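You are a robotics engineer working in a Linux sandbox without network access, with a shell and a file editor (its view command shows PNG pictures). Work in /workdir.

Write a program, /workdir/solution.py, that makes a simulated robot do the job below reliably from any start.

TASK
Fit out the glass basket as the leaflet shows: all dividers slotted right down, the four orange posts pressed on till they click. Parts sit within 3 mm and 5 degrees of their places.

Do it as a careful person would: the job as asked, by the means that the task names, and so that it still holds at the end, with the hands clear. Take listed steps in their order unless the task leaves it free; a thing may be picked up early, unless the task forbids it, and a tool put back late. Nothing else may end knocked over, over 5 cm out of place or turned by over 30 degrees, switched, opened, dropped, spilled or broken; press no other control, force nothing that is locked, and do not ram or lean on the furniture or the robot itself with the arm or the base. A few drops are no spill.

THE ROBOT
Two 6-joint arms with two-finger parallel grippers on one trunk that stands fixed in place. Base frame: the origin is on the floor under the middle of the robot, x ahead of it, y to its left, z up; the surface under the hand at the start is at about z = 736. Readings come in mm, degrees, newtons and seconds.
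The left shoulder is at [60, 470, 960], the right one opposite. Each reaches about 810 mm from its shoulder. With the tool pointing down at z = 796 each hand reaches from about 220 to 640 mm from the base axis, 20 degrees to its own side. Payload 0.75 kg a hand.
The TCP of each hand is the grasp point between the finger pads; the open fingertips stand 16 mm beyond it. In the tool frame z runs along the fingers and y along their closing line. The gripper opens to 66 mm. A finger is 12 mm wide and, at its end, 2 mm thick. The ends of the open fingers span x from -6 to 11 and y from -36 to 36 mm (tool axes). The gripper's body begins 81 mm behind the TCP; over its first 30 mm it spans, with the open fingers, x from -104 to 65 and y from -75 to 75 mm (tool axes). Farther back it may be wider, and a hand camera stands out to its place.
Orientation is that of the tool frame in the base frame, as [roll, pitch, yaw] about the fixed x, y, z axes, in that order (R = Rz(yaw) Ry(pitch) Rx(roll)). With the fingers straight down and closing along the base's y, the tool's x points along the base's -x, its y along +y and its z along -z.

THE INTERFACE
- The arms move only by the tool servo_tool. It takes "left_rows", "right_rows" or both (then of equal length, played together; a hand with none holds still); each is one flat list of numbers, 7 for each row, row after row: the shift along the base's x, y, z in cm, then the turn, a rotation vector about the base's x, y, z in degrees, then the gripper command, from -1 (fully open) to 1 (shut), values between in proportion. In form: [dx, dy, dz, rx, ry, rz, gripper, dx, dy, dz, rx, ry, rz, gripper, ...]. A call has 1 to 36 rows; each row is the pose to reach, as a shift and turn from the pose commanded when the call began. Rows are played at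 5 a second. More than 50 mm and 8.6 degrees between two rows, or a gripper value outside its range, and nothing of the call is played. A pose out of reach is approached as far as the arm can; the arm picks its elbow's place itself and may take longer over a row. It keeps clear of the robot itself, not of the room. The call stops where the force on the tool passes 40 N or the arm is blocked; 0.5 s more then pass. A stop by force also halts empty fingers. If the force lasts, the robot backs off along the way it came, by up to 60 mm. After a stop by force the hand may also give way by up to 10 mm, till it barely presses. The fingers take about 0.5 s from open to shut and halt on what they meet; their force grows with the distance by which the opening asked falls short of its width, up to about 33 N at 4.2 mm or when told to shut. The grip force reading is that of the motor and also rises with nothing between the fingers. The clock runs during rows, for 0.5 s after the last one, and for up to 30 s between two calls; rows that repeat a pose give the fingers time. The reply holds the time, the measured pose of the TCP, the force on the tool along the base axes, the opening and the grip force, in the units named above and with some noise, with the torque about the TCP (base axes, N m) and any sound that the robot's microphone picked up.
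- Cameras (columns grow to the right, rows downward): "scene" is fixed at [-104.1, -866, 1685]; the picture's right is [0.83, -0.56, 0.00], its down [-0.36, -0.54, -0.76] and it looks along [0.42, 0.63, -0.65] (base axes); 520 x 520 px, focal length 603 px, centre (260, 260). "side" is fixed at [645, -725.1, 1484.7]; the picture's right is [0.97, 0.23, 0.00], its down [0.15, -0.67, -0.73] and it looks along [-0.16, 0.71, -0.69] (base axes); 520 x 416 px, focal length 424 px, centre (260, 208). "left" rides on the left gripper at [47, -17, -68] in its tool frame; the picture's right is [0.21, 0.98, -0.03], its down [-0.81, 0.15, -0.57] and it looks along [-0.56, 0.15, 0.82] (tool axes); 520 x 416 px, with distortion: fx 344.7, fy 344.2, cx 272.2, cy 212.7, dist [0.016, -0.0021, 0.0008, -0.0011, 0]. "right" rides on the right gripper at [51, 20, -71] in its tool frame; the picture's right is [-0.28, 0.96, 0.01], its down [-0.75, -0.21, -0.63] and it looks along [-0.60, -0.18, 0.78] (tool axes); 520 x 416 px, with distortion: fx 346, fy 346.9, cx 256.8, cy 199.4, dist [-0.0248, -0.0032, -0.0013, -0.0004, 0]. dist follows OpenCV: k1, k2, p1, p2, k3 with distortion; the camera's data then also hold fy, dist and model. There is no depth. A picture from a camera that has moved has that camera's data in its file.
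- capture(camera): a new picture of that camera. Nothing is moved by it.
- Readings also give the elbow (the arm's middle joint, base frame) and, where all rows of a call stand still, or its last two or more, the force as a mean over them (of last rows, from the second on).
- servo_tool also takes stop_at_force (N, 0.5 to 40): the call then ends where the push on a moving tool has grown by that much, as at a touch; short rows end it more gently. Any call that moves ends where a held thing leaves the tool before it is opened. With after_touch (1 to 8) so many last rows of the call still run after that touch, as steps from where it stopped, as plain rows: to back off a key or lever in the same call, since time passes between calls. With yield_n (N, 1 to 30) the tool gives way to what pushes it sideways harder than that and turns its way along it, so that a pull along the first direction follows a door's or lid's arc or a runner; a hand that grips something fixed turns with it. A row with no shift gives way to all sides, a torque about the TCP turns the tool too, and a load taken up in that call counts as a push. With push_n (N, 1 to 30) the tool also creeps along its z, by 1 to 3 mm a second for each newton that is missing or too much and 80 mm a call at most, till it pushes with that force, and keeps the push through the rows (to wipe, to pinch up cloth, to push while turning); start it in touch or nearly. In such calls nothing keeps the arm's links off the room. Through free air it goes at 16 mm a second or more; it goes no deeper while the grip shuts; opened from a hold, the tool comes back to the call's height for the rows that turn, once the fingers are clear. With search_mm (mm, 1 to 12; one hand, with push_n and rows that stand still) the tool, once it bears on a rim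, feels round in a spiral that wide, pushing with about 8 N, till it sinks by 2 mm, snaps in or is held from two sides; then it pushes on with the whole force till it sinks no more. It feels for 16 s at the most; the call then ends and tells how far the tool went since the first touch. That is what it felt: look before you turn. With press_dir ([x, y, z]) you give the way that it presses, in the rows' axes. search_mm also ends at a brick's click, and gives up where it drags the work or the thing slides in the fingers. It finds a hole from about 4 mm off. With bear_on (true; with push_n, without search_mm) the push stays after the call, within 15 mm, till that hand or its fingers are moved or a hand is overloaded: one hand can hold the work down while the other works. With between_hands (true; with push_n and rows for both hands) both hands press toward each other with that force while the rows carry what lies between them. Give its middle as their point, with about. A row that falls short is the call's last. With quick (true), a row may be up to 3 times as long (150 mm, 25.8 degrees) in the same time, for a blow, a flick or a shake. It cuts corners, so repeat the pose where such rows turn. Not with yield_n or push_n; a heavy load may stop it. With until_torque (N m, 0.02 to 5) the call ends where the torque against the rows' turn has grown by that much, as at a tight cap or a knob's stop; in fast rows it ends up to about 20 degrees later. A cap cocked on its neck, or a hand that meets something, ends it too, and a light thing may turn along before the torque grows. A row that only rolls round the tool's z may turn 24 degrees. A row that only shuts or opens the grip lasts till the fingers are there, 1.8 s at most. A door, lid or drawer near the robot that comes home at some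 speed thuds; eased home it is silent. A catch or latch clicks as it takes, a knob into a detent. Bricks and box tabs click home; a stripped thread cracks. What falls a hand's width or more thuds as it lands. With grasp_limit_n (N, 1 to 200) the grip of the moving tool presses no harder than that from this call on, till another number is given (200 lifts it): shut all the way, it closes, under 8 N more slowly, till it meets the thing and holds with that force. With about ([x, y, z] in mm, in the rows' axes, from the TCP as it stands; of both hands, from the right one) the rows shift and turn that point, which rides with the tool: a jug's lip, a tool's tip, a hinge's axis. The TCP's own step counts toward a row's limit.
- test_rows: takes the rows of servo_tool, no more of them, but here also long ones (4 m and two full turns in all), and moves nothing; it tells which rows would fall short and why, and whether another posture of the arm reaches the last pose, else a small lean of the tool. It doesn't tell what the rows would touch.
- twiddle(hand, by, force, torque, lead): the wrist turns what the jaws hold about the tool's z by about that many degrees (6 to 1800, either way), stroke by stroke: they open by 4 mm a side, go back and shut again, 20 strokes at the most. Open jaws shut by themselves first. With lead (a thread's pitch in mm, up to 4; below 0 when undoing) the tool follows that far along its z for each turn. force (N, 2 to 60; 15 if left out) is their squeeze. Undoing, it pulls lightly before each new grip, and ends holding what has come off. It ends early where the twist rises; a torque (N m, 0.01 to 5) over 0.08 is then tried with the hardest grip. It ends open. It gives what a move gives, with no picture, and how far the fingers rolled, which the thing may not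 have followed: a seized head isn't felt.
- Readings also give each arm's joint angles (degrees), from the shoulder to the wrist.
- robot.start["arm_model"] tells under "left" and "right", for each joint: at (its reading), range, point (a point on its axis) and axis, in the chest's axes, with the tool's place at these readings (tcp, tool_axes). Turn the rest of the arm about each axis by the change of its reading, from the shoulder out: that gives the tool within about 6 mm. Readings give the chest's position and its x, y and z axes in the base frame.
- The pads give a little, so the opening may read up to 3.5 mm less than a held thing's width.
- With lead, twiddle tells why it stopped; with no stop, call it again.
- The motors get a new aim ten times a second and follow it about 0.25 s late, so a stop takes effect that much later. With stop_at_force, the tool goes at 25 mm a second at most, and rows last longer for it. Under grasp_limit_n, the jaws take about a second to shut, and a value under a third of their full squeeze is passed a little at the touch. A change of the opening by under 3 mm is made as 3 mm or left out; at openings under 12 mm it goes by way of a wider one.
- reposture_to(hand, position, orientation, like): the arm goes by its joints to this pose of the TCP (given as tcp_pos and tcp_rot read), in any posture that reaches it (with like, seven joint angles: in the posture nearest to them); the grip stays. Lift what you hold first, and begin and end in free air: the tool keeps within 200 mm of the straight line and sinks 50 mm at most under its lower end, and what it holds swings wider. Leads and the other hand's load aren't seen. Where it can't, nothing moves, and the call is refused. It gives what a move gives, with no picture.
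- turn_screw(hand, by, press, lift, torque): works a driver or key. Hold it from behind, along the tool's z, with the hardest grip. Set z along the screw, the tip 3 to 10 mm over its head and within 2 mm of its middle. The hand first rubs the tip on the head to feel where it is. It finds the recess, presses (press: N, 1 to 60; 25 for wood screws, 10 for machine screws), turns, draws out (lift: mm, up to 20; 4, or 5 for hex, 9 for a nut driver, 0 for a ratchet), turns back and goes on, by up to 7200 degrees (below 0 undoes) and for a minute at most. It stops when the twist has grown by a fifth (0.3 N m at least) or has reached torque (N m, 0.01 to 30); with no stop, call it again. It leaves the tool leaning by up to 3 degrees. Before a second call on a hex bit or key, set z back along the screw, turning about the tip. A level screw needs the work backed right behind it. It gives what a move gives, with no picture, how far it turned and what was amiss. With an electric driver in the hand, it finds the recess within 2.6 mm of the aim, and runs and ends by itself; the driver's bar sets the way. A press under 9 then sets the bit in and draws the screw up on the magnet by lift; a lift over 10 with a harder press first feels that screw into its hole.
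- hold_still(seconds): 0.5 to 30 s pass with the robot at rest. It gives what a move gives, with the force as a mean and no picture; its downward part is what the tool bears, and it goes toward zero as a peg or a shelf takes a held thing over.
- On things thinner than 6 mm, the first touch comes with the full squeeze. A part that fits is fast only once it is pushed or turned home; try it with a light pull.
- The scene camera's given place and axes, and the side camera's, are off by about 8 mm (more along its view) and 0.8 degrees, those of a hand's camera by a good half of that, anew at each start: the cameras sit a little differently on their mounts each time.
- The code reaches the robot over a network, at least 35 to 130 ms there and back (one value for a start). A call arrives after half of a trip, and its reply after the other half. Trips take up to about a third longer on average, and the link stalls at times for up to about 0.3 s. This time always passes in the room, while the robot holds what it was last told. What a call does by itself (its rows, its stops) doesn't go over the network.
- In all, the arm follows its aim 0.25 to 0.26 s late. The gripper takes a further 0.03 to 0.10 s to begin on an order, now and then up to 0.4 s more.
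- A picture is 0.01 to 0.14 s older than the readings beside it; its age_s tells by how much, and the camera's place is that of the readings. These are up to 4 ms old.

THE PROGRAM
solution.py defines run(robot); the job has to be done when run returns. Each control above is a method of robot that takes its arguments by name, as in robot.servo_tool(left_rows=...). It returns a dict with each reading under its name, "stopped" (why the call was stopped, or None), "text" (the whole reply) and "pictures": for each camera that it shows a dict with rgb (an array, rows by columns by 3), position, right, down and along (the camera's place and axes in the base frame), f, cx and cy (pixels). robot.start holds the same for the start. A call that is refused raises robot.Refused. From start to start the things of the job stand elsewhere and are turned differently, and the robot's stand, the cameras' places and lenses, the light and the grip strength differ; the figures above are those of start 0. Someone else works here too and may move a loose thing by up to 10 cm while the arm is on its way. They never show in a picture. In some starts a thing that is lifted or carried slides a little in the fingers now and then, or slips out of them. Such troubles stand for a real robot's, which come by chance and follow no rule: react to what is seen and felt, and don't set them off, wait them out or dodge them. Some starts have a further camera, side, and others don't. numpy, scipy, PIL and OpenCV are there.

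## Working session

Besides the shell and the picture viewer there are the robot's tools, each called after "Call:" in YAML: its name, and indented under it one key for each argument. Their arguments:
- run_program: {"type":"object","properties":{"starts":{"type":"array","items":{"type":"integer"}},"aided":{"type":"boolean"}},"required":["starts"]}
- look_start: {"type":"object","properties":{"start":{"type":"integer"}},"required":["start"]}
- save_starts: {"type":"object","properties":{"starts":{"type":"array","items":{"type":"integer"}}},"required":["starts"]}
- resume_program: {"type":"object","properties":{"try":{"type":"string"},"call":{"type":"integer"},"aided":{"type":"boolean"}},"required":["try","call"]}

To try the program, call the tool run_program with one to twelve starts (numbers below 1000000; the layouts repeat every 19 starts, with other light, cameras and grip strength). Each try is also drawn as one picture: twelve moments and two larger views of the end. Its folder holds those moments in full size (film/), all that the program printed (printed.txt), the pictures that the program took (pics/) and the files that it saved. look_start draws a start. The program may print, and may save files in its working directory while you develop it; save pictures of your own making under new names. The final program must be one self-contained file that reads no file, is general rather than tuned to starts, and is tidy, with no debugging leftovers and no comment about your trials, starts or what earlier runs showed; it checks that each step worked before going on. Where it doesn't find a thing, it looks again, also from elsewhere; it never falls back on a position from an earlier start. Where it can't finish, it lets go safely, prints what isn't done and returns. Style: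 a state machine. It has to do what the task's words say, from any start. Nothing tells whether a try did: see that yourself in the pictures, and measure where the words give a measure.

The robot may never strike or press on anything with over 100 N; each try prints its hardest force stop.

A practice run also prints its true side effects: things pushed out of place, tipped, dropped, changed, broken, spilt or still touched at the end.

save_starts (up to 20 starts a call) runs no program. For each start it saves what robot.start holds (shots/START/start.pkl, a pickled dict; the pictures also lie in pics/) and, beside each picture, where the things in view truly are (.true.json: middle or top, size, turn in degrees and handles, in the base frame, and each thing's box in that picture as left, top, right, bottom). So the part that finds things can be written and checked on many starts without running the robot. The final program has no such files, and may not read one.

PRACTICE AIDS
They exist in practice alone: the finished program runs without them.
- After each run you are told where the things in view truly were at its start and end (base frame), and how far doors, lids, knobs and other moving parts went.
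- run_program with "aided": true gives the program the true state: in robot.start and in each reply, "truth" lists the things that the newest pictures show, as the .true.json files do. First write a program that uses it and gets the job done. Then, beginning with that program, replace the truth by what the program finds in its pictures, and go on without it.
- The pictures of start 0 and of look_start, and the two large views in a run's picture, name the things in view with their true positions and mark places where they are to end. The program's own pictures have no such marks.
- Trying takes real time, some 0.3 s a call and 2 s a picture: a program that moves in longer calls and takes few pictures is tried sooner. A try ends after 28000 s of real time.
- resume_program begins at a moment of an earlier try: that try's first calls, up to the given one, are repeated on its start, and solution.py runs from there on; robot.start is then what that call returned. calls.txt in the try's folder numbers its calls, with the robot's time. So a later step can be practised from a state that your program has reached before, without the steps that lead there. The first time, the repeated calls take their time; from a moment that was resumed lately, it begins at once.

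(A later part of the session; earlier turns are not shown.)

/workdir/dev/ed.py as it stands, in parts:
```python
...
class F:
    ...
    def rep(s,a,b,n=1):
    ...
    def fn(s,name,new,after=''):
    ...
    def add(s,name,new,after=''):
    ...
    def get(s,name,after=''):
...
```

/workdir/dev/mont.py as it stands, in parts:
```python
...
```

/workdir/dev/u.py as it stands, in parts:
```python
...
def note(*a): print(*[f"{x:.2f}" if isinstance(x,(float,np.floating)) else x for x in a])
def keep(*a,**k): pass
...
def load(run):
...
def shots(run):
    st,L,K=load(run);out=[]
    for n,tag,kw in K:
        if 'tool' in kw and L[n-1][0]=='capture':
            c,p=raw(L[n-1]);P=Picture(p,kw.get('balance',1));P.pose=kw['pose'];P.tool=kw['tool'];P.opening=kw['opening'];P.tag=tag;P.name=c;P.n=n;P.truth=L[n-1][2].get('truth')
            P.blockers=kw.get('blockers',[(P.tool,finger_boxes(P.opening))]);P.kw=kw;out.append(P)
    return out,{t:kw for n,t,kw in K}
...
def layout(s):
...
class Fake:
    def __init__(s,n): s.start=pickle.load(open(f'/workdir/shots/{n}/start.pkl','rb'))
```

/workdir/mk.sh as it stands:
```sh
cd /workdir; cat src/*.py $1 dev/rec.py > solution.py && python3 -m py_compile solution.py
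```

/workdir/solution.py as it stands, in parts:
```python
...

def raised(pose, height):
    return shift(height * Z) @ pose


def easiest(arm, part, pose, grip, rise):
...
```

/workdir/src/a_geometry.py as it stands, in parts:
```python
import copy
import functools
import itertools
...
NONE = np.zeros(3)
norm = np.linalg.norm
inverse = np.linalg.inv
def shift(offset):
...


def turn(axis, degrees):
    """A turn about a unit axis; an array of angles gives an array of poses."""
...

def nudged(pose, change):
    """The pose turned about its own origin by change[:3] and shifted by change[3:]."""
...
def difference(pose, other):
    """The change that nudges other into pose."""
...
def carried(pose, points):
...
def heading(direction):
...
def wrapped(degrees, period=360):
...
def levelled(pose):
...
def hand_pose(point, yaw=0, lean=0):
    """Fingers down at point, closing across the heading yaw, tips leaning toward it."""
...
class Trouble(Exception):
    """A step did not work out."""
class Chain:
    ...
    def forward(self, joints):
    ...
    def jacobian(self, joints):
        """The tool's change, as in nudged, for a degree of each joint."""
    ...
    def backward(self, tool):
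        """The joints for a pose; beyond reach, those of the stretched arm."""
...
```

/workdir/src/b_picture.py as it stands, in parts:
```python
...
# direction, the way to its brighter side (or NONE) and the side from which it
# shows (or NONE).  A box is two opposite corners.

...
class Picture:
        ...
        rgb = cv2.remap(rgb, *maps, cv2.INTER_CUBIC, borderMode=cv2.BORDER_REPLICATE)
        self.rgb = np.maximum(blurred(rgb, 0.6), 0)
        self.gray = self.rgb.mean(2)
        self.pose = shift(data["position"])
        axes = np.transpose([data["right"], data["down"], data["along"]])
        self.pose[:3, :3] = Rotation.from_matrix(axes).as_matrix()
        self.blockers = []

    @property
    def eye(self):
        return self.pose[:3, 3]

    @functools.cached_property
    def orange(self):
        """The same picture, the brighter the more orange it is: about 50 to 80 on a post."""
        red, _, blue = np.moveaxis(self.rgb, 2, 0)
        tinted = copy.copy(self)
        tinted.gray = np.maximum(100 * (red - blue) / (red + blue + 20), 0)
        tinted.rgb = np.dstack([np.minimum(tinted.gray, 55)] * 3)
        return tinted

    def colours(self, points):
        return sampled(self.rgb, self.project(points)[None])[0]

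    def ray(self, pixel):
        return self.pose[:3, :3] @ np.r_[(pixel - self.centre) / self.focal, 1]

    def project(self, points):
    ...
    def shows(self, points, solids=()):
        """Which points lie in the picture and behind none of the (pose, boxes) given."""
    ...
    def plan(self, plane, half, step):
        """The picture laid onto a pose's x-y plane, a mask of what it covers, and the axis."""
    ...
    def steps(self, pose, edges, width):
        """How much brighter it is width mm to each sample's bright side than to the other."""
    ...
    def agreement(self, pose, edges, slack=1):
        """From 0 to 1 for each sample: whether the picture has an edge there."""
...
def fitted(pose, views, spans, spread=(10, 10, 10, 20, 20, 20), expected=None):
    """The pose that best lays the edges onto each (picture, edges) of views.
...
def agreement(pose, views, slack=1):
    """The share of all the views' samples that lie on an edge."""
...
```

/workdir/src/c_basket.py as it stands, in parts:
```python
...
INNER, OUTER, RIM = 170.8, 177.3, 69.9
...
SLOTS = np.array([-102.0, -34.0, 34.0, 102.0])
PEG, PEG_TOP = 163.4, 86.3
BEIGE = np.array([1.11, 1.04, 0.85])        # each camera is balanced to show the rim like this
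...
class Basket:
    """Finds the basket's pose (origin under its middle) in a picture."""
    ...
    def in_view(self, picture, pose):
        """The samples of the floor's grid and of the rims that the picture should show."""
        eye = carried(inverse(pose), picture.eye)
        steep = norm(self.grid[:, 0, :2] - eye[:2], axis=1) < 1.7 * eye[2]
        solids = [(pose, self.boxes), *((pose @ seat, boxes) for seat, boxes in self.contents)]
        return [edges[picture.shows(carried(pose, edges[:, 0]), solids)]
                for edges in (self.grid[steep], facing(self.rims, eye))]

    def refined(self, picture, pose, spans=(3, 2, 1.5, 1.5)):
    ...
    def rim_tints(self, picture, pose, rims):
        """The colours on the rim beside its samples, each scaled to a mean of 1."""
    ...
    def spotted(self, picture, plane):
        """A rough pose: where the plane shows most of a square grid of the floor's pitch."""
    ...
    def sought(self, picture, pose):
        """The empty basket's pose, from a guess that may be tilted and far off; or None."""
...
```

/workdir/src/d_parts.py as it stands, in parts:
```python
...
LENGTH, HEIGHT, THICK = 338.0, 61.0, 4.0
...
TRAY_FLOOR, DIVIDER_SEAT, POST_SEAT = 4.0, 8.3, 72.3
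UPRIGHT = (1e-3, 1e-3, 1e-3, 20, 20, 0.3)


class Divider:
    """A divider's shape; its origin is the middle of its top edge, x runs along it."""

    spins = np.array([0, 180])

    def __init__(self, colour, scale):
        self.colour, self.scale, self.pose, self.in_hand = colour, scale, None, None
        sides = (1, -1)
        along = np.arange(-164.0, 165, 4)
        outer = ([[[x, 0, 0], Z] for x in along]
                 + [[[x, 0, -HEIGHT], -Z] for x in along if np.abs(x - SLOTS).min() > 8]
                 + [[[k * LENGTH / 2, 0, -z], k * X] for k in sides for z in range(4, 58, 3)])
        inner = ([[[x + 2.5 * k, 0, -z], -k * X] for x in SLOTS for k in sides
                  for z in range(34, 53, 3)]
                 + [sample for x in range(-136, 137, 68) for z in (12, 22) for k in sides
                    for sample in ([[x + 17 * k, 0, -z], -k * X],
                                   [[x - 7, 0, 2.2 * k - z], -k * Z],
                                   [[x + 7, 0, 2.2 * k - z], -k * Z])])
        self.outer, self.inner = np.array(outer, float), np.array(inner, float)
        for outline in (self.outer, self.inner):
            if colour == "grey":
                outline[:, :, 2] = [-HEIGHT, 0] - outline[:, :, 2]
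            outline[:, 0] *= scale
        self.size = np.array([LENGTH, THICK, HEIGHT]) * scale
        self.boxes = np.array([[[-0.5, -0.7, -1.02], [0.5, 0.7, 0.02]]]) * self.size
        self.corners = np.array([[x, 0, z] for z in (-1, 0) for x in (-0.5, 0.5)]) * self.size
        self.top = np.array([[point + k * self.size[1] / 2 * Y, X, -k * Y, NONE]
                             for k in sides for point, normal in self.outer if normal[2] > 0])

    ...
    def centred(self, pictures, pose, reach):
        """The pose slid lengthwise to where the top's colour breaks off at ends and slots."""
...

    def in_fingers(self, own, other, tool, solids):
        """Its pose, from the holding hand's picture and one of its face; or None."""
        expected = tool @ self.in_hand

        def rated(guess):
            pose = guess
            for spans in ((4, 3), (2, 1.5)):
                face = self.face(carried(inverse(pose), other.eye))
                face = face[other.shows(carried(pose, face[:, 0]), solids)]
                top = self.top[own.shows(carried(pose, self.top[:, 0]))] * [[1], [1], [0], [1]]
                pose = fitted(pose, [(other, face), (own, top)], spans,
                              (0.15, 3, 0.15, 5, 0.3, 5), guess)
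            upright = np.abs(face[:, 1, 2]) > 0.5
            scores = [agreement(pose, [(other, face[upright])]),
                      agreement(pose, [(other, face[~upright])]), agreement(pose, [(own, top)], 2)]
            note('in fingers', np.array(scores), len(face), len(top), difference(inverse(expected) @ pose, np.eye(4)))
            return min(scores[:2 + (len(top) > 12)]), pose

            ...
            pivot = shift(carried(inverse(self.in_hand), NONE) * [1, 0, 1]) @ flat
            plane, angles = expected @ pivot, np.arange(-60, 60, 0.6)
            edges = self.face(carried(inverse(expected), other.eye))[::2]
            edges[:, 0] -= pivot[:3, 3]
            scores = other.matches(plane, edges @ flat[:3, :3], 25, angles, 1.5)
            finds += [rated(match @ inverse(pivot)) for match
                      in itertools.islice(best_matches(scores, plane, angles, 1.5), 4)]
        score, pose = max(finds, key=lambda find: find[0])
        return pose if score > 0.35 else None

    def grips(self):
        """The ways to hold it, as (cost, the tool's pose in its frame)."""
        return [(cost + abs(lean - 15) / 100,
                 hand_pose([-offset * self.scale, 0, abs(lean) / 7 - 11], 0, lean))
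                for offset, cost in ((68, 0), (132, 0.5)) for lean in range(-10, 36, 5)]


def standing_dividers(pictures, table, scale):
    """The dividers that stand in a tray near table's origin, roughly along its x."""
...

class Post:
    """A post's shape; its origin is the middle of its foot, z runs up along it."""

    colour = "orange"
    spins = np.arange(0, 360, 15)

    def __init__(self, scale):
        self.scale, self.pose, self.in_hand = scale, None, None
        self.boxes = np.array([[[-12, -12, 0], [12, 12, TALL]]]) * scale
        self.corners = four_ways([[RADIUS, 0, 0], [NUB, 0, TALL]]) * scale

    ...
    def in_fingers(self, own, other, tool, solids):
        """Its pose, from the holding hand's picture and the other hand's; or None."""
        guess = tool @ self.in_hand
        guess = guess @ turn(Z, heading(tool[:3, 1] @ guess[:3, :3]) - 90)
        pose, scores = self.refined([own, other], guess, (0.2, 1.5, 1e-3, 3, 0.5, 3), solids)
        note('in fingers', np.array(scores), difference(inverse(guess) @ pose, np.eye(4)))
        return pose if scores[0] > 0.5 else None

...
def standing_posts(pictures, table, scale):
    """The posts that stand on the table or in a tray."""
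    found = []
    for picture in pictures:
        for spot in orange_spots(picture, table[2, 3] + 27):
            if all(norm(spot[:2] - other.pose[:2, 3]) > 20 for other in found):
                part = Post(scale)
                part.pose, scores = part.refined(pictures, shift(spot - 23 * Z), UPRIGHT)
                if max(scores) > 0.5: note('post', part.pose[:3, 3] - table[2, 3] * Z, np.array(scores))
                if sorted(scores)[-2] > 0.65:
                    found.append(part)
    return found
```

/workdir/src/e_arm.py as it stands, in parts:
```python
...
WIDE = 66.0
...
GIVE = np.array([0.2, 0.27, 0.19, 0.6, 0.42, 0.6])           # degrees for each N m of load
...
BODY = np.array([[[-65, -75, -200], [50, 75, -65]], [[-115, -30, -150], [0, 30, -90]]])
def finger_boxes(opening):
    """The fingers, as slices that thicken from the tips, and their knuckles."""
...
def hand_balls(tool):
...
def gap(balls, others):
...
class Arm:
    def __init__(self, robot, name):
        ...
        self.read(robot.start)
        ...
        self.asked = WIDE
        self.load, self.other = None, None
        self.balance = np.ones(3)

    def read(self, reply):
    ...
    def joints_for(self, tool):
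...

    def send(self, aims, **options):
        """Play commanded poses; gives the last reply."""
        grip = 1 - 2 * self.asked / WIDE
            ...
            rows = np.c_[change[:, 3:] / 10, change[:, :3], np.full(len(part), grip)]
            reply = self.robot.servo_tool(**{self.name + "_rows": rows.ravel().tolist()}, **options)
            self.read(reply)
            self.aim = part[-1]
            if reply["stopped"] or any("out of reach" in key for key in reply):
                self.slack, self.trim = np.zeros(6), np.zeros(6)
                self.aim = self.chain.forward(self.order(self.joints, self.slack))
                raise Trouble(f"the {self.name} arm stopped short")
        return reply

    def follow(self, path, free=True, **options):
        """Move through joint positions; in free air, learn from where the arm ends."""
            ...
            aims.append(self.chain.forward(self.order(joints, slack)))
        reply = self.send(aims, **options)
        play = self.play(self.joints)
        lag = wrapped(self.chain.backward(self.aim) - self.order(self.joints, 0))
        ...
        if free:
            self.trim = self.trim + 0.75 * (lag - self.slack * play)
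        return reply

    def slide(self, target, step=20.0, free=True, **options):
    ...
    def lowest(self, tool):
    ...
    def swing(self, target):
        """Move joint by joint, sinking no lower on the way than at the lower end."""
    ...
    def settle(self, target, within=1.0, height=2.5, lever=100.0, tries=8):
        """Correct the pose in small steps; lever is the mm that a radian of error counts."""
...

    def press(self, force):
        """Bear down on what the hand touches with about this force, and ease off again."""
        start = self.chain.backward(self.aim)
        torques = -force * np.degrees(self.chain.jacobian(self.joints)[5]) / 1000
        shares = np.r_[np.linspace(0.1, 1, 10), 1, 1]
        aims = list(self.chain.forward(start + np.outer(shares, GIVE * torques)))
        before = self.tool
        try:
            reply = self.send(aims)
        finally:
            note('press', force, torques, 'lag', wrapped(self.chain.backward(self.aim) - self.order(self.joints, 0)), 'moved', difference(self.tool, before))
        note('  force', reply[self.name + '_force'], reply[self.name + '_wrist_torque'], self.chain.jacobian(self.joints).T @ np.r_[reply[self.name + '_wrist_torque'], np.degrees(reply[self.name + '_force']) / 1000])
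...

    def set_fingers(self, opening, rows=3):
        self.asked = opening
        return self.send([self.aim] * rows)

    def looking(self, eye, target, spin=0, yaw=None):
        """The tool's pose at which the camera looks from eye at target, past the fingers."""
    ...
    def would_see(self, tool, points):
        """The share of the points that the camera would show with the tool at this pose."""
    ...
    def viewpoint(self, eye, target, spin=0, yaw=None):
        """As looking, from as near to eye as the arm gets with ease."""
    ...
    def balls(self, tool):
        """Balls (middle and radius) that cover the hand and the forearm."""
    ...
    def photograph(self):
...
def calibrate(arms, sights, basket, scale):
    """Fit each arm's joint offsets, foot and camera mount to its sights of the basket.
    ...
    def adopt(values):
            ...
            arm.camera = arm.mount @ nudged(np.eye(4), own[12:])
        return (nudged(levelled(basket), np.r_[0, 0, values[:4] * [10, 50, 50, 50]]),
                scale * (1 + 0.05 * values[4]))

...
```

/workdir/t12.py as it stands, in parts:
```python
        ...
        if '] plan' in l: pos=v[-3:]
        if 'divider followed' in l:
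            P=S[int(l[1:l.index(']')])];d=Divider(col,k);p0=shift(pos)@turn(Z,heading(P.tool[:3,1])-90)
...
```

```bash
cd /workdir && cp -r src v/src_011 && python3 - <<'E'
exec(open('dev/ed.py').read())
a=F('a')
a.rep("import copy\n","import collections\nimport copy\n")
a.add('levelled','''
def raised(pose, height):
    return shift(height * Z) @ pose
''')
a.add('hand_pose','''
def clearance(points, solids):
    """How far the points keep from all (pose, boxes); a box is two opposite corners."""
    gaps = [np.inf]
    for pose, boxes in solids:
        offsets = np.abs(carried(inverse(pose), points)[:, None] - boxes.mean(1))
        gaps.append((offsets - np.ptp(boxes, axis=1) / 2).max(2).min())
    return min(gaps)


def cheapest(options):
    """Of options that begin with their cost, the first that costs least."""
    return min(options, key=lambda option: option[0])
''')
F('b').rep("# shows (or NONE).  A box is two opposite corners.","# shows (or NONE).")
d=F('d')
d.rep('''UPRIGHT = (1e-3, 1e-3, 1e-3, 20, 20, 0.3)

''','''UPRIGHT = (1e-3, 1e-3, 1e-3, 20, 20, 0.3)


class Grip:
    """A way to hold a part: the tool's pose in its frame, and the opening to come with."""

    def __init__(self, cost, pose, opening):
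        self.cost, self.pose, self.opening = cost, pose, opening


@functools.cache
def divider_grips(scale):
    """By the faces, from above, where the fingers end in the middle of a cell."""
    return [Grip(cost + abs(lean - 15) / 100,
                 hand_pose([lean / 10 - offset * scale, 0, abs(lean) / 7 - depth], 0, lean), 14)
            for offset, depth, cost in ((68, 18, 0), (68, 11, 0.2), (135, 17, 0.5), (135, 11, 0.7))
            for lean in range(-10, 36, 5)]


@functools.cache
def post_grips(scale):
    return [Grip(abs(lean - 25) / 100, hand_pose(24 * scale * Z, 0, lean) @ shift([-4, 0, -4]), 38)
            for lean in range(0, 51, 5)]

''')
d.rep('''        self.colour, self.scale, self.pose, self.in_hand = colour, scale, None, None
''','''        self.colour, self.scale, self.pose, self.in_hand = colour, scale, None, None
        self.grips, self.entry = divider_grips(scale), (RIM - DIVIDER_SEAT) * scale
''')
d.rep('''        self.scale, self.pose, self.in_hand = scale, None, None
''','''        self.scale, self.pose, self.in_hand = scale, None, None
        self.grips, self.entry = post_grips(scale), (PEG_TOP - POST_SEAT) * scale
''')
d.fn('followed','''
    def followed(self, picture):
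        """Its pose if it still stands where it stood, else None."""
        pose = fitted(self.pose, self.views([picture], self.pose), (8, 5, 3, 2),
                      (1e-3, 1e-3, 3, 1e-3, 10, 0.1))
        slid = norm(self.centred([picture], pose, 25)[:3, 3] - pose[:3, 3])
        (_, edges), = self.views([picture], pose)
        near = edges[norm(carried(pose, edges[:, 0]) - picture.eye, axis=1) < 230]
        note('divider followed', agreement(pose, [(picture, near)]), difference(pose, self.pose), round(slid))
        return pose if slid < 10 and agreement(pose, [(picture, near)]) > 0.45 else None
''','class Divider')
d.rep('''            note('in fingers', np.array(scores), len(face), len(top), difference(inverse(expected) @ pose, np.eye(4)))
''','')
d.rep('''        return pose if score > 0.35 else None
''','''        note('in fingers', score, len(finds), difference(inverse(expected) @ pose, np.eye(4)))
        return pose if score > 0.35 else None
''')
d.fn('grips','''
    def sits(self, pictures, seat, solids):
        """Whether its top edge runs where it does when it is right down in the seat."""
        top = self.top * [[1], [1], [0], [1]]
        views = [(picture, top[picture.shows(carried(seat, top[:, 0] + 2 * Z), solids)])
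                 for picture in pictures]
        pose = fitted(seat, views, (3, 2, 1.5), (1e-3, 1, 0.1, 1e-3, 0.3, 3))
        proud = carried(inverse(seat) @ pose, self.corners[2:])[:, 2].max()
        note('seated', agreement(pose, views), proud, [len(e) for _, e in views])
        keep('seated', pose=pose, colour=self.colour)
        return agreement(pose, views) > 0.55 and proud < 2.5
''','class Divider')
d.fn('followed','''
    def followed(self, picture):
        """Its pose if it still stands where it stood, else None."""
        toward = turn(Z, heading(carried(inverse(self.pose), picture.eye)))
        pose, (score,) = self.refined([picture], self.pose @ toward,
                                      (1e-3, 1e-3, 1e-3, 0.1, 10, 0.1))
        note('post followed', score, difference(pose @ toward.T, self.pose))
        return pose @ toward.T if score > 0.6 else None
''','class Post')
d.fn('grips','''
    def sits(self, pictures, seat, solids):
        """Whether it stands on its seat."""
        pose, scores = self.refined(pictures, seat, (1e-3, 1e-3, 1e-3, 1, 1, 3), solids)
        note('seated', max(scores), pose[2, 3] - seat[2, 3], np.array(scores), (pose - seat)[:2, 3])
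        keep('seated', pose=pose, colour=self.colour)
        return max(scores) > 0.7 and norm(pose[:3, 3] - seat[:3, 3]) < 4
''','class Post')
d.rep("note('in fingers', np.array(scores), difference","note('in fingers', min(scores), 1, difference")
d.rep('''                if max(scores) > 0.5: note('post', part.pose[:3, 3] - table[2, 3] * Z, np.array(scores))
                if sorted(scores)[-2] > 0.65:''','''                if sorted(scores)[-2] > 0.6: note('post', part.pose[:3, 3] - table[2, 3] * Z, np.array(scores))
                if sorted(scores)[-2] > 0.8:''')
e=F('e')
e.add('finger_boxes','''
@functools.cache
def hand_points(opening):
    """Points all over the fingers and the gripper's body, in the tool's frame."""
    boxes = np.r_[finger_boxes(opening), BODY]
    shares = np.array(list(itertools.product((0.1, 0.5, 0.9), (0.1, 0.5, 0.9), (0.9,))))
    return (boxes[:, :1] + shares * (boxes[:, 1:] - boxes[:, :1])).reshape(-1, 3)
''')
e.rep('''        self.load, self.other = None, None
''','''        self.load, self.other, self.heard = None, None, ""
''')
e.rep('''            self.aim = part[-1]
''','''            self.aim = part[-1]
            self.heard += reply.get("heard", "")
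''')
e.rep('''raise Trouble(f"the {self.name} arm stopped short")''','''raise Trouble(reply["stopped"] or f"the {self.name} arm fell short")''')
e.fn('press','''
    def press(self, force):
        """Bear down on what the hand touches with up to this force, and ease off again."""
        bends = -force * GIVE * np.degrees(self.chain.jacobian(self.joints)[5]) / 1000
        shares = np.r_[np.linspace(0.1, 1, 10), 1, 1]
        self.send(list(self.chain.forward(self.chain.backward(self.aim) + np.outer(shares, bends))))
        note('press', force, last(self.name + '_force'))
        self.slack = np.zeros(6)
        self.send([self.chain.forward(self.order(self.joints, 0) + share * bends)
                   for share in (0.6, 0.3, 0)])
''')
e.rep('''    def send(self, aims, **options):
        """Play commanded poses; gives the last reply."""''','''    def send(self, aims):
        """Play commanded poses."""''')
e.rep("rows.ravel().tolist()}, **options)","rows.ravel().tolist()})")
e.rep('''fell short")
        return reply
''','''fell short")
''')
e.rep("def follow(self, path, free=True, **options):","def follow(self, path, free=True):")
e.rep("        reply = self.send(aims, **options)\n","        self.send(aims)\n")
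e.rep("(lag - self.slack * play)\n        return reply\n","(lag - self.slack * play)\n")
e.fn('slide','''
    def slide(self, target, step, free=True):
        """Move the tool in a straight line, by about step mm a row."""
        start = self.tool
        change = difference(target, start)
        count = int(max(norm(change[:3]) / 5, norm(change[3:]) / step)) + 1
        self.follow([self.joints_for(nudged(start, change * (k + 1) / count))
                     for k in range(count)], free)
''')
e.rep("        return self.send([self.aim] * rows)","        self.send([self.aim] * rows)")
e.add('tool','''
    @property
    def holds(self):
        return self.asked == 0 and self.opening > 1.2
''')
E
cat >> dev/rec.py <<'E'
def last(key): return _LOG[-1][2].get(key)
E
cat > src/f_job.py <<'E'
# --------------------------------------------------------------------------
# Planning: which part, by which hand and with which grip, for each step
# --------------------------------------------------------------------------

EASY = 0.92                     # the most strain that a plan may ask of an arm
TABLE = np.array([[[-2000, -2000, -100], [2000, 2000, 0]]])
Plan = collections.namedtuple("Plan", "cost arm grip part")


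class Step:
    """A part that the leaflet asks for, and its seat in the basket's frame."""

    def __init__(self, name, part, seat, at_home=False):
        self.name, self.part, self.seat, self.at_home = name, part, seat, at_home


def leaflet_steps(scale):
    """Grey dividers from left to right, blue ones from near to far, then the posts.

    The near posts are pressed only with the basket at its own place, wholly on the table.
    """
    top = (DIVIDER_SEAT + HEIGHT) * Z
    return ([Step(f"grey divider {k + 1} from the left", Divider("grey", scale),
                  shift((top - slot * Y) * scale)) for k, slot in enumerate(SLOTS)]
            + [Step(f"blue divider {k + 1} from the front", Divider("blue", scale),
                    shift((top + slot * X) * scale) @ turn(Z, 90)) for k, slot in enumerate(SLOTS)]
            + [Step(f"{depth} {side} post", Post(scale),
                    shift(np.array([x * PEG, y * PEG, POST_SEAT]) * scale), x < 0)
               for depth, x in (("far", 1), ("near", -1))
               for side, y in (("left", 1), ("right", -1))])


def easiest(arm, part, pose, hold, rise=70):
    """The strain and the tool's pose for a hold on a part, which may be turned as it fits."""
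    options = []
    for spin in turn(Z, part.spins):
        tool = pose @ spin @ hold
        outward = wrapped(heading(-tool[:3, 0]) - heading(tool[:3, 3] - arm.chain.shoulder))
        if abs(outward) < 125:
            strain = max(arm.strain(tool), arm.strain(raised(tool, rise)))
            options.append((strain ** 2 + (strain > EASY) + abs(outward) / 200, strain, tool))
    return cheapest(options)[1:]


@functools.cache
def room_between(grip, other):
    """The gap between two hands that hold a divider toward its two ends."""
    return gap(hand_balls(grip.pose), hand_balls(turn(Z, 180) @ other.pose))


def pickings(arms, parts, solids, colours):
    """The ways to take the parts of these colours; touching another thing costs much."""
    for part in (part for part in parts if part.colour in colours):
        around = solids + [(other.pose, other.boxes) for other in parts if other is not part]
        for arm, grip in itertools.product(arms, part.grips):
            strain, tool = easiest(arm, part, part.pose, grip.pose, 100)
            if strain < EASY:
                lack = max(0, 3 - clearance(carried(tool, hand_points(grip.opening)), around))
                yield Plan(grip.cost + strain ** 2 + (lack / 3) ** 2, arm, grip, part)


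def placings(arms, step, basket):
    """The ways to put a step's part in, with the basket at this pose."""
    for arm, grip in itertools.product(arms, step.part.grips):
        strain, _ = easiest(arm, step.part, basket @ step.seat, grip.pose)
        if strain < EASY:
            yield Plan(grip.cost + strain ** 2, arm, grip, step.part)


def offers(arms, step, basket, picks):
    """For each part its cheapest plan for the step; a divider may change hands."""
    puts, plans = list(placings(arms, step, basket)), []
    for pick in picks:
        costs = [put.cost + 2 * (put.arm is not pick.arm) for put in puts
                 if (put.grip is pick.grip if put.arm is pick.arm else
                     isinstance(pick.part, Divider) and room_between(pick.grip, put.grip) > 15)]
        way = norm(pick.part.pose[:3, 3] - carried(basket, step.seat[:3, 3]))
        if costs:
            plans.append(pick._replace(cost=pick.cost + min(costs) + (way / 500) ** 2))
    return {plan.part: plan for plan in sorted(plans, key=lambda plan: -plan.cost)}


def schedule(arms, steps, basket, home, picks):
    """For each step a plan or None, with the parts shared out as well as can be."""
    result = []
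    for colour, like in itertools.groupby(steps, lambda step: step.part.colour):
        fitting = [pick for pick in picks if pick.part.colour == colour]
        tables = [offers(arms, step, home if step.at_home else basket, fitting) for step in like]
        parts = [*dict.fromkeys(pick.part for pick in fitting), *[None] * len(tables)]
        shares = ([table.get(part) for table, part in zip(tables, order)]
                  for order in itertools.permutations(parts, len(tables)))
        result += min(shares, key=lambda plans: ([plan is None for plan in plans],
                                                 sum(plan.cost for plan in plans if plan)))
    return result


# --------------------------------------------------------------------------
# The job
# --------------------------------------------------------------------------

TRAVEL = 140.0                  # everything travels at least this high over the table
PATIENCE = 7                    # so many troubles in one step end the job
WORK = np.array([480.0, 0.0, 738.0])        # where the first look goes
CALIBRATION_VIEWS = (           # eye and target from the basket's middle, spin; for the left arm
    ([-200, 230, 440], [0, 0, 0], 0), ([-60, 300, 330], [0, 30, 0], -35),
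    ([-120, 250, 240], [-10, 30, 0], 35), ([-90, 90, 360], [-30, 30, 0], -50),
    ([-100, 100, 250], [-40, 60, 0], 0), ([-110, 110, 350], [-20, 20, 0], 50),
    ([-250, 60, 250], [-20, 20, 0], -35), ([-290, 40, 340], [-30, 0, 0], 30),
    ([-220, 220, 300], [-20, 20, 0], 0))
SCAN_VIEWS = (                  # eye and target from the middle of a stretch of the table
    ([-150, -70, 380], [-130, -30, 60]), ([-150, 70, 380], [-130, 30, 60]),
    ([-10, 60, 360], [10, 30, 60]), ([-10, -60, 360], [10, -30, 60]))


class Job:
    """The state machine: each state is a method that gives the next one."""

    def __init__(self, robot):
        self.arms = left, right = Arm(robot, "left"), Arm(robot, "right")
        left.other, right.other = right, left
        self.basket = Basket(0.97)
        self.pose = self.table = shift(WORK)        # the basket's pose: now, and when first seen
        self.drawn = NONE                           # how far this program has slid the basket
        self.steps = leaflet_steps(1)               # the steps still to do
        self.parts, self.pictures = [], []          # the loose parts, and the last scans
        self.plan = self.goal = None
        self.troubles = 0

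    @property
    def seat(self):
        return self.pose @ self.steps[0].seat

    @property
    def home(self):
        return shift(-self.drawn) @ self.pose

    @property
    def holder(self):
        return next((arm for arm in self.arms if arm.load), None)

    @property
    def aside(self):
        """After each trouble, looks are taken from somewhere else."""
        return min(self.troubles, 2) * 25 * turn(Z, 140 * self.troubles)[:3, 0]

    # ---- moves ----

    def aloft(self, arm, tool):
        return raised(tool, max(0, self.pose[2, 3] + TRAVEL - arm.lowest(tool)))

    def rise(self, arm):
        target = self.aloft(arm, arm.tool)
        if target[2, 3] > arm.tool[2, 3] + 5:
            arm.slide(target, 15)

    def travel(self, arm, target):
        """Go up, across and down to the target."""
        above = self.aloft(arm, target)
        self.rise(arm)
        arm.asked = 0 if arm.load else WIDE
        arm.swing(above)
        if above[2, 3] > target[2, 3]:
            arm.slide(target, 15)

    def park(self, arm):
        spot = [340, self.table[1, 3] + 370 * arm.side, 1000]
        target = self.aloft(arm, hand_pose(spot, -15 * arm.side, 5))
        if norm(arm.tool[:3, 3] - target[:3, 3]) > 30:
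            self.travel(arm, target)

    def watch(self, arm, points, normal):
        """Have this arm look down at points near the other hand, along about the normal."""
        others, middle = arm.other.balls(arm.other.tool), points.mean(0)
        options = []
        for bearing, slope, distance, spin in itertools.product(
                range(50, 190, 10), (30, 42, 54), (290, 350, 420), (0, 20, -20)):
            way = (turn(Z, bearing * arm.side) @ turn(Y, -slope))[:3, 0]
            tool = arm.looking(middle + distance * way + self.aside, middle, spin)
            crowding = max(0, 1 - (gap(arm.balls(tool), others) - 50) / 100)
            options.append((max(arm.strain(tool), crowding) ** 4 + distance / 500 + abs(spin) / 400
                            - abs(way @ normal), tool))
        options.sort(key=lambda option: option[0])
        _, tool = cheapest((cost - 2 * arm.would_see(tool, points), tool)
                           for cost, tool in options[:60])
        self.travel(arm, tool)

    def take(self, arm, part, pose, hold, opening):
        """Come down on a part, which is at pose(), and shut the fingers on it."""
        tool = pose() @ hold
        arm.asked = opening
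        arm.slide(raised(tool, 46), 8)
        arm.settle(raised(tool, 46), 2)
        arm.slide(tool, 10)
        arm.settle(tool, 1.2, tries=3)
        note('at part', difference(arm.tool, tool))
        miss = carried(inverse(arm.tool) @ pose(), hold[:3, 3])
        arm.set_fingers(0, 4)
        note('shut', arm.opening, difference(arm.tool, tool))
        if not arm.holds:
            raise Trouble("the fingers missed the part")
        part.in_hand = shift(miss * [1, 0, 1]) @ inverse(hold)
        arm.load, arm.other.load = part, None

    def let_go(self, arm):
        if arm.asked == 0:
            arm.set_fingers(min(arm.opening + 14, WIDE))
        arm.load = None
        self.rise(arm)

    # ---- looks ----

    def sight(self, arm, known):
        """Look at the empty basket; gives a sight for calibrate and the pose seen, or None."""
        picture = arm.photograph()
        guess = self.pose if known else self.basket.spotted(picture, shift(WORK))
        seen = self.basket.sought(picture, guess)
        note(arm.name, 'sight', None if seen is None else difference(seen, guess))
        if seen is None:
            return None
        tints = self.basket.rim_tints(picture, seen, self.basket.in_view(picture, seen)[1])
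        arm.balance = arm.balance * (BEIGE / np.median(tints, 0)) ** 0.5
        camera = inverse(seen) @ picture.pose
        camera[:3, 3] /= self.basket.scale
        return (arm, picture.joints, camera), seen

    def scan(self, arm, middle):
        """Pictures from above of the stretch of the table around a pose."""
        self.park(arm.other)
        pictures = []
        for eye, target in SCAN_VIEWS:
            self.travel(arm, arm.viewpoint(*carried(middle, [eye + self.aside, target]),
                                           yaw=heading(middle[:3, 0])))
            pictures.append(arm.photograph())
        return pictures

    def follow_basket(self, pictures):
        pose = self.basket.followed(pictures, self.pose)
        if pose is None:
            raise Trouble("the basket is not in sight")
        note('basket', difference(pose, self.pose)[2:5])
        self.pose = pose

    def look_at_load(self, arm):
        """Measure how the part lies in the hand; gives both hands' pictures."""
        if not arm.holds:
            raise Trouble("the part has left the hand")
        pictures = arm.photograph(), arm.other.photograph()
        pose = arm.load.in_fingers(*pictures, arm.tool, [(self.pose, self.basket.boxes)])
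        if pose is None:
            raise Trouble("the part in the hand is not in sight")
        arm.load.in_hand = inverse(arm.tool) @ pose
        keep('held', pose=pose, colour=arm.load.colour, basket=self.pose)
        for picture in pictures:
            picture.blockers.append((pose, arm.load.boxes))
        return pictures

    def check_entry(self, arm, seat):
        """Make sure that the lower end of the part in the hand has entered its seat."""
        self.follow_basket(self.look_at_load(arm))
        part = arm.load
        foot = part.corners[part.corners[:, 2] == part.corners[:, 2].min()]
        off = carried(inverse(self.pose @ seat) @ arm.tool @ part.in_hand, foot) - foot
        note('entry', np.abs(off[:, :2]).max(0), off[:, 2].min() - part.entry, off[:, 2].max() - part.entry)
        if np.abs(off[:, :2]).max() > 4.5 or off[:, 2].max() > part.entry + 1.5:
            raise Trouble("the part has not entered its seat")

    # ---- choices ----

    def place_for_basket(self, lacks):
        """Where to draw the basket, as little as will do, so that lacks(its pose) is least."""
        pulls = range(0, 101, 10)
        _, pull = cheapest((lacks(self.home @ shift(-pull * X)), pull) for pull in pulls)
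        return self.home @ shift(-(pull + min(pull, 15)) * X)

    def step_done(self):
        step = self.steps.pop(0)
        self.basket.contents.append((step.seat, step.part.boxes))
        self.troubles = 0
        return self.choosing

    def after_trouble(self):
        self.troubles += 1
        if self.troubles < PATIENCE:
            return self.recovering
        return self.finishing if self.troubles < PATIENCE + 3 else None

    # ---- states ----

    def calibrating(self):
        """Find the basket, and learn from its grid where each arm truly is."""
        left, right = self.arms
        sights, misses = [], []
        self.park(left)
        for arm, count in ((left, 8), (right, 9), (left, 1)):
            self.park(arm.other)
            mirror = np.array([1, arm.side, 1])
            for eye, target, spin in CALIBRATION_VIEWS[:count] if count > 1 else CALIBRATION_VIEWS[-1:]:
                middle = self.pose[:3, 3] if sights else WORK + 2 * self.aside
                arm.swing(arm.viewpoint(middle + mirror * eye, middle + mirror * target,
                                        spin * arm.side))
                found = self.sight(arm, bool(sights))
                if found:
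                    sights.append(found[0])
                    self.pose, scale, misses = calibrate(self.arms, sights, found[1],
                                                         self.basket.scale)
                    self.table, self.basket = self.pose, Basket(scale)
        note('cal', self.pose[:3, 3], heading(self.pose[:3, 0]), self.basket.scale * 354.6, misses)
        for a in self.arms: note(a.offsets, difference(a.camera, a.mount), a.balance)
        keep('basket', pose=self.pose, scale=self.basket.scale)
        good = [sight[0] for sight, miss in zip(sights, misses) if miss < 2]
        if min(good.count(left), good.count(right)) < 5 or misses[-1] > 4:
            raise Trouble("the sights of the basket are too few or disagree")
        self.steps, self.troubles = leaflet_steps(self.basket.scale), 0
        self.calibrated = True
        return self.surveying

    def surveying(self):
        """Find the parts that stand on both sides of the basket."""
        self.parts = []
        for arm in self.arms:
            side = self.table @ shift([-10, 350 * arm.side, 0])
            pictures = self.scan(arm, side)
            for picture in pictures:
                picture.blockers.append((self.pose, self.basket.bulk))
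            self.parts += standing_dividers(pictures, side, self.basket.scale)
            self.parts += standing_posts(pictures, side, self.basket.scale)
        note('found', [part.colour for part in self.parts])
        return self.choosing

    def choosing(self):
        """Take the leaflet's next step, and choose the part, the hand and the grip for it."""
        if norm(self.drawn) > 20 and all(step.at_home for step in self.steps):
            self.goal = self.home
            return self.sliding_basket
        if not self.steps:
            return self.finishing
        note('====', self.steps[0].name)
        solids = [(self.pose, TABLE), *self.basket.solids(self.pose)]
        colours = [step.part.colour for step in self.steps]
        picks = list(pickings(self.arms, self.parts, solids, colours[:1]))
        like = self.steps[:colours.count(colours[0])]
        plans = schedule(self.arms, like, self.pose, self.home, picks)
        if None in plans:
            picks = list(pickings(self.arms, self.parts, solids, colours))

            def lacks(pose):
                return [not plan for plan in schedule(self.arms, self.steps, pose, self.home, picks)]

            self.goal = self.place_for_basket(lacks)
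            if lacks(self.goal)[:len(like)] < [not plan for plan in plans]:
                return self.sliding_basket
        self.plan = plans[0]
        if self.plan is None:
            raise Trouble(f"no part is in reach for the {self.steps[0].name}")
        note('plan', self.plan.cost, self.plan.arm.name, self.plan.grip.pose[:3, 3], np.degrees(np.arcsin(self.plan.grip.pose[0, 2])), self.plan.part.pose[:3, 3])
        return self.picking

    def sliding_basket(self):
        """Draw the basket near by its front wall, or push it back to its place."""
        wall = np.array([-(INNER + OUTER) / 2, 0, RIM]) * self.basket.scale
        options = []
        for arm, lean in itertools.product(self.arms, range(0, 31, 10)):
            hold = hand_pose(wall - 6 * Z, -90 * arm.side, lean) @ shift(-4 * X)
            strain = max(arm.strain(raised(pose, rise) @ hold)
                         for pose in (self.pose, self.goal) for rise in (0, 90))
            options += [] if arm.load else [(strain + lean / 200, arm, hold)]
        _, arm, hold = cheapest(options)
        note('slide basket', difference(self.goal, self.pose), arm.name, _)
        self.park(arm.other)
        self.travel(arm, raised(self.pose @ hold, 60))
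        if not arm.other.load:
            self.watch(arm.other, carried(self.pose, self.basket.rims[::20, 0]), self.pose[:3, 1])
        self.follow_basket([arm.photograph() for arm in self.arms if not arm.load])
        arm.asked = 30
        arm.settle(raised(self.pose @ hold, 40), 2)
        arm.slide(self.pose @ hold, 10)
        arm.set_fingers(0, 4)
        note('wall', arm.opening)
        if not arm.holds:
            raise Trouble("the fingers missed the basket's wall")
        home, way = self.home, norm(self.goal[:3, 3] - self.pose[:3, 3])
        try:
            arm.slide(self.goal @ hold, 5, free=False)
            arm.follow([arm.joints], free=False)
        finally:
            slid = levelled(arm.tool @ inverse(hold))
            self.pose = raised(slid, home[2, 3] - slid[2, 3])
            self.drawn = self.pose[:3, 3] - home[:3, 3]
        self.let_go(arm)
        self.follow_basket([arm.photograph() for arm in self.arms if not arm.load])
        note('off goal', difference(self.pose, self.goal))
        self.drawn = self.pose[:3, 3] - home[:3, 3]
        if norm(self.goal[:3, 3] - self.pose[:3, 3]) > 0.8 * way:
            raise Trouble("the basket has hardly moved")
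        return self.carrying if self.holder else self.choosing

    def picking(self):
        """Look at the part from close by, grip it and lift it clear."""
        _, arm, grip, part = self.plan
        _, tool = easiest(arm, part, part.pose, grip.pose, 100)
        hold = inverse(part.pose) @ tool
        self.park(arm.other)
        back = 20 * isinstance(part, Post)
        self.travel(arm, tool @ shift([back, 0, (75 - back * tool[2, 0]) / tool[2, 2]]))
        pose = part.followed(arm.photograph())
        if pose is None and self.troubles < 2:
            raise Trouble("the part is no longer where it was")
        part.pose = part.pose if pose is None else pose
        self.parts.remove(part)
        self.take(arm, part, lambda: part.pose, hold, grip.opening)
        arm.slide(raised(arm.tool, 30), 6, free=False)
        self.rise(arm)
        return self.carrying

    def carrying(self):
        """See whether the hand can put its part in, the way it holds it."""
        arm, part = self.holder, self.holder.load
        if not arm.holds:
            raise Trouble("the part has left the hand")
        strain, _ = easiest(arm, part, self.seat, inverse(part.in_hand))
        note('carry strain', strain)
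        if strain < 1.08:
            return self.slotting if isinstance(part, Divider) else self.pegging

        def lacks(pose):
            return not any(placings(self.arms, self.steps[0], pose))

        if lacks(self.pose):
            self.goal = self.place_for_basket(lacks)
            return self.sliding_basket
        return self.handing_over if isinstance(part, Divider) else self.setting_down

    def handing_over(self):
        """Pass the divider to the other hand, in the air."""
        giver, taker, part = self.holder, self.holder.other, self.holder.load
        if carried(inverse(part.in_hand), NONE)[0] > 0:
            part.in_hand = part.in_hand @ turn(Z, 180)
        held = Grip(0, inverse(part.in_hand), 0)
        puts = [(put.cost, put.grip) for put in placings([taker], self.steps[0], self.pose)]
        _, grip = cheapest((cost + max(0, 30 - room_between(held, grip)) / 20, grip)
                           for cost, grip in puts or [(-grip.cost, grip) for grip in part.grips])
        hold = turn(Z, 180) @ grip.pose
        meetings = (shift([x, y, self.pose[2, 3] + 230]) @ turn(Z, -90 * giver.side) @ turn(Y, tilt)
                    for x in (400, 350, 450) for y in (0, 40, -40) for tilt in (0, 8, -8))
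        _, meeting = cheapest((max(giver.strain(pose @ held.pose), taker.strain(pose @ hold)), pose)
                              for pose in meetings)
        note('meet', meeting[:3, 3], _, hold[:3, 3], np.degrees(np.arcsin(hold[0, 2])), room_between(held, grip))
        self.park(taker)
        self.travel(giver, meeting @ held.pose)
        self.watch(taker, carried(meeting, part.outer[::4, 0]), meeting[:3, 1])
        self.look_at_load(giver)
        taker.swing(raised(giver.tool @ part.in_hand @ hold, 60) @ shift(-30 * Z))
        self.take(taker, part, lambda: giver.tool @ part.in_hand, hold, 30)
        giver.set_fingers(30)
        giver.slide(raised(giver.tool, 40) @ shift(-30 * Z), 12)
        return self.carrying

    def slotting(self):
        """Lead the divider's ends into their guides, the farther one first, and lower it."""
        arm, part = self.holder, self.holder.load
        _, tool = easiest(arm, part, self.seat, inverse(part.in_hand))
        seat = inverse(self.pose) @ tool @ part.in_hand
        self.park(arm.other)
        self.travel(arm, raised(tool, part.entry + 30))
        around = carried(raised(self.seat, part.entry + 20), part.outer[::4, 0] * [1, 1, 1.4])
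        self.watch(arm.other, around, self.seat[:3, 1])
        self.follow_basket(self.look_at_load(arm))
        away = -np.sign(carried(inverse(part.in_hand), NONE)[0])

        def held(height, ahead=0.0, dip=0.0):
            """The tool's pose with the divider's foot at this height over the rim."""
            foot = shift(-part.size[2] * Z)
            return (self.pose @ seat @ foot @ shift([away * ahead, 0, part.entry + height])
                    @ turn(Y, away * dip) @ inverse(part.in_hand @ foot))

        arm.slide(held(15, -2, 2.8), 6)
        arm.settle(held(15, -2, 2.8), 1.5, lever=200)
        note('over slot', difference(arm.tool, held(15, -2, 2.8)))
        arm.follow([arm.joints_for(held(*stage)) for stage in (
            (8, -2, 2.8), (2, -2, 2.8), (0, -2, 2.8), (0, 1.5, 2.8), (0, 1.5, 2.8), (-4, 1.5, 1.8),
            (-8, 1.5, 0.8), (-12, 0.5, 0))], free=False)
        self.check_entry(arm, seat)
        arm.slide(held(-part.entry - 3 - 2 * self.troubles), 6, free=False)
        note('down', difference(arm.tool, held(-part.entry)), last(arm.name + '_force'))
        self.let_go(arm)
        arm.set_fingers(WIDE)
        return self.checking

    def pegging(self):
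        """Set the post on its peg and press it, ever harder, till it clicks."""
        arm, part = self.holder, self.holder.load
        _, tool = easiest(arm, part, self.seat, inverse(part.in_hand))
        seat = inverse(self.pose) @ tool @ part.in_hand
        self.park(arm.other)
        self.travel(arm, raised(tool, part.entry + 20))
        self.watch(arm.other, carried(self.seat, part.corners), tool[:3, 1])
        self.follow_basket(self.look_at_load(arm))
        tool = self.pose @ seat @ inverse(part.in_hand)
        arm.slide(raised(tool, part.entry + 5), 6)
        arm.settle(raised(tool, part.entry + 5), 0.8, lever=40)
        note('over peg', difference(arm.tool, raised(tool, part.entry + 5)))
        arm.heard = ""
        arm.slide(raised(tool, 6), 6, free=False)
        for force in (22, 34, 44, 52):
            self.check_entry(arm, seat)
            arm.press(force)
            if "snap" in arm.heard or "click" in arm.heard:
                break
        else:
            raise Trouble("the post did not click")
        self.let_go(arm)
        self.travel(arm, arm.viewpoint(carried(tool, [70, 0, -190]), self.seat[:3, 3] + 20 * Z,
                                       yaw=heading(tool[:3, 1]) - 90))
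        return self.checking

    def checking(self):
        """See that the part sits in its seat, now that the hand is off it."""
        pictures = [arm.photograph() for arm in self.arms]
        self.follow_basket(pictures)
        if not self.steps[0].part.sits(pictures, self.seat, [(self.pose, self.basket.bulk * [1, 1, 0.9])]):
            raise Trouble("the part is not seen in its seat")
        return self.step_done()

    def setting_down(self):
        """Put the part back where it was taken from, or else leave it at its seat."""
        arm, part = self.holder, self.holder.load
        options = (easiest(arm, part, place, inverse(part.in_hand))
                   for place in (part.pose, raised(self.seat, part.entry)))
        _, tool = cheapest((max(strain, 1.1), tool) for strain, tool in options)
        self.park(arm.other)
        self.travel(arm, raised(tool, 30))
        arm.settle(raised(tool, 30), 1.5)
        arm.slide(tool, 6, free=False)
        self.let_go(arm)
        return self.surveying

    def recovering(self):
        """Get both hands clear and find the basket again; then go on from what there is."""
        for arm in self.arms:
            arm.set_fingers(arm.asked)
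            if not (arm.load and arm.holds):
                self.let_go(arm)
        for arm in sorted(self.arms, key=lambda arm: arm is self.holder):
            self.park(arm)
        if not self.calibrated:
            return self.calibrating
        self.pictures = [picture for arm in self.arms if not arm.load
                         for picture in self.scan(arm, self.pose @ shift(90 * arm.side * Y))]
        self.follow_basket(self.pictures)
        return self.carrying if self.holder else self.surveying

    def finishing(self):
        """Leave with empty hands, clear of the work."""
        if self.holder and self.holder.holds and self.troubles <= PATIENCE:
            self.setting_down()
        for arm in self.arms:
            self.let_go(arm)
        for arm in self.arms:
            self.park(arm)


def run(robot):
    job = Job(robot)
    state = job.calibrating
    while state:
        try:
            state = state()
        except (Trouble, robot.Refused, ValueError, cv2.error) as trouble:
            print(f"{state.__name__}: {trouble}")
            note('TROUBLE', state.__name__, trouble, '' if isinstance(trouble, Trouble) else _tb.format_exc())
            state = job.after_trouble()
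    for step in job.steps:
        print("Not done:", step.name)
E
python3 - <<'E'
exec(open('dev/ed.py').read())
f=F('f')
f.rep("        self.troubles = 0\n\n    @property\n    def seat","        self.calibrated, self.troubles = False, 0\n\n    @property\n    def seat")
c=F('c')
c.add('__init__','''
    def solids(self, pose):
        return [(pose, self.boxes), *((pose @ seat, boxes) for seat, boxes in self.contents)]
''')
c.rep('''        solids = [(pose, self.boxes), *((pose @ seat, boxes) for seat, boxes in self.contents)]
        return [edges[picture.shows(carried(pose, edges[:, 0]), solids)]''','''        return [edges[picture.shows(carried(pose, edges[:, 0]), self.solids(pose))]''')
d=F('d')
d.fn('in_fingers','''
    def in_fingers(self, own, other, tool, solids):
        """Its pose, from the holding hand's picture and the other hand's; or None."""
        across = turn(Z, heading(self.in_hand[1, :3]) - 90)
        guess = tool @ self.in_hand @ across
        pose, scores = self.refined([own, other], guess, (0.2, 1.5, 1e-3, 3, 0.5, 3), solids)
        note('in fingers', min(scores), 1, difference(inverse(guess) @ pose, np.eye(4)))
        return pose @ across.T if scores[0] > 0.5 else None
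''','class Post')
E
cat > t11.py <<'E'
exec(open('dev/u.py').read())
for s in map(int,sys.argv[1:]) if sys.argv[1:] else range(19):
    T=layout(s);b=[t for t in T if 'basket' in t['name']][0];k=b['size'][0]/354.6;z=b['foot_top_z'][0]
    J=Job(Fake(s));J.pose=J.table=shift([*b['centre'][:2],z])@turn(Z,wrapped(b['yaw'],90));J.basket=Basket(k);J.steps=leaflet_steps(k)
    P=[]
    for t in T:
        if 'divider' in t['name']: p=Divider(t['name'][:4],k);p.pose=shift([*t['centre'][:2],z+65*k])@turn(Z,wrapped(t['yaw'],180));P.append(p)
        if 'post' in t['name']: p=Post(k);p.pose=shift([*t['centre'][:2],z+4]);P.append(p)
    J.parts=P;note=lambda *a:0;out=f'{s:2d} ';t0=time.time()
    while 1:
        try: st=J.choosing()
        except Trouble as e: out+=' !!!';J.steps.pop(0);continue
        if st==J.finishing: break
        if st==J.sliding_basket:
            J.pose=J.goal;J.drawn=J.goal[:3,3]-J.table[:3,3];out+=f' <{norm(J.drawn):.0f}>'
            continue
        c,arm,g,part=J.plan;G=g.pose;P.remove(part)
        strain,_=easiest(arm,part,J.seat,G,70);_,tool=easiest(arm,part,part.pose,G,100)
        cl=clearance(carried(tool,hand_points(g.opening)),[(o.pose,o.boxes) for o in P]+J.basket.solids(J.pose))
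        lean=np.degrees(np.arcsin(G[0,2]))
        out+=f" {arm.name[0]}{'*' if G[0,3]<-100 else ''}{lean:.0f}{'^' if -12<G[2,3]-abs(lean)/7<-10 else ''}{'H' if strain>1.08 else ''}{'(%.0f)'%cl if cl<3 else ''}";J.step_done()
    print(out,'%.0fs'%(time.time()-t0),flush=True)
E
(python3 t11.py 0 1 2 3 4 5 6 7 8 > v/o1.txt 2>&1 &  python3 t11.py 9 10 11 12 13 14 15 16 17 18 > v/o2.txt 2>&1; wait); cat v/o1.txt v/o2.txt
```

```text
 0  l10 l15 r25 r15 <65> r15 r15 l15 l*35 l35 r40 <0> l25 r25 6s
 1  l15 l15 l*15 r15 l15 r10 r35 r35 <55> l50 r25 <0> l25 r25 5s
 2  l0 l5 l35H l35H r15 r15 r25 r15H l25 r50 l25 r25 2s
 3  l15 l15 l*15 l20H <55> r10 r15 r35 r*35 l45 r40 <0> l25 r25 6s
 4  l5 l10 r15 r10 r10 r15 l5 l35 l25 r35 l25 r25 2s
 5  l0 l0 l5 l35 r15(3) r25 r15H r15H l25 l50 r50 r25 2s
 6  l0 l0 l5 l*25 r10 r15 r35 r5H l25 r45 l20 r25 2s
 7  l5 l10 l15 l35H r10 r10 r20 r5H l25 r40 l25 r25 2s
 8  l0 l0 l5 l35 r25 r35 r*35 r15H l35 r45 l25 r25 2s
 9  l0 l0 l0 l0 r20 r35 r*35 r30H l25 r50 l20 r25 2s
10  l15 l15 l20 l20H <35> r10 r15 r35 r*35 l45 r40 <0> l25 r25 6s
11  l0 l5 l*35 l35H r10 r10 r*35 r5H l30 r50 l25 r25 2s
12  l5 l5 l35 l35H r15 r15 r15H r15H l25 r50 l25 r25 2s
13  l20 l*35 r5 r5 l25 r10 r5 l20H <55> l50 r25 <0> l25 r25 5s
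14  l5 l10 r15 r10 r5 l5 r35 l*35 l40 r35 l25 r25 2s
15  l0 l0 l0 l35 r25 r15H r15H r15H <65> l20 r50 <0> l20 r25 5s
16  l15 l35 r15 r15 r10 r15 l35 l*35 l40 r50 l25 r25 2s
17  l5^(2) l10 l*35 l35H r10 r10 r10 r*15 l30 r35 l25 r25 2s
18  l5(2) l10 l*30 l35H r10 r10 r15 r10H l25 r40 l25 r25 2s
```

```bash
cd /workdir && python3 - <<'E'
exec(open('dev/ed.py').read())
f=F('f')
f.rep('''        for arm, count in ((left, 8), (right, 9), (left, 1)):
''','''        for arm, views in ((left, CALIBRATION_VIEWS[:-1]), (right, CALIBRATION_VIEWS),
                           (left, CALIBRATION_VIEWS[-1:])):
''')
f.rep("in CALIBRATION_VIEWS[:count] if count > 1 else CALIBRATION_VIEWS[-1:]:","in views:")
E
cat > st.py <<'E'
# odd events in the notes of runs
import glob,re,sys,numpy as np
for f in sorted(glob.glob(f'runs/{sys.argv[1]}*/notes.txt')):
    L=open(f).read().split('\n');print('==',f[5:-10],'snaps',sum('snap' in l for l in L))
    for i,l in enumerate(L):
        v=[float(x) for x in re.findall(r'-?\d+\.\d*',l)];o=0
        if '] entry' in l and (max(v[:2])>3.3 or v[3]>0): o=1
        if '] basket' in l and max(map(abs,v))>3.5: o=1
        if 'TROUBLE' in l or 'Error' in l or ('REPLY' in l and "{'heard': 'snap'}" not in l) or 'is_at' in l: o=1
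        if 'followed' in l and (v[0]<0.6 or max(map(abs,v[1:]))>3 or ('divider' in l and int(l.split()[-1])>7)): o=1
        if '] seated' in l and (v[0]<0.66 or abs(v[1])>1.8): o=1
        if '] in fingers' in l and (max(map(abs,v[-3:]))>9 or abs(v[-5])>6 or v[0]<0.5): o=1
        if '] press 44' in l or '] press 52' in l: o=1
        if '] found' in l and l.count(',')!=11: o=1
        if '] cal' in l and (max(v[5:])>1.5 or len(v)<20): o=1
        if '] carry strain' in l and 0.97<v[0]<1.08: o=1
        if o: print('  ',re.sub(' +',' ',l)[:140])
E
sh mk.sh; ls runs/011_start3/pics | sed 's/[0-9]*_//' | sort | uniq -c
```

```text
     63 left.json
     63 left.png
     63 right.json
     63 right.png
      1 scene.json
      1 scene.png
      1 side.json
      1 side.png
```

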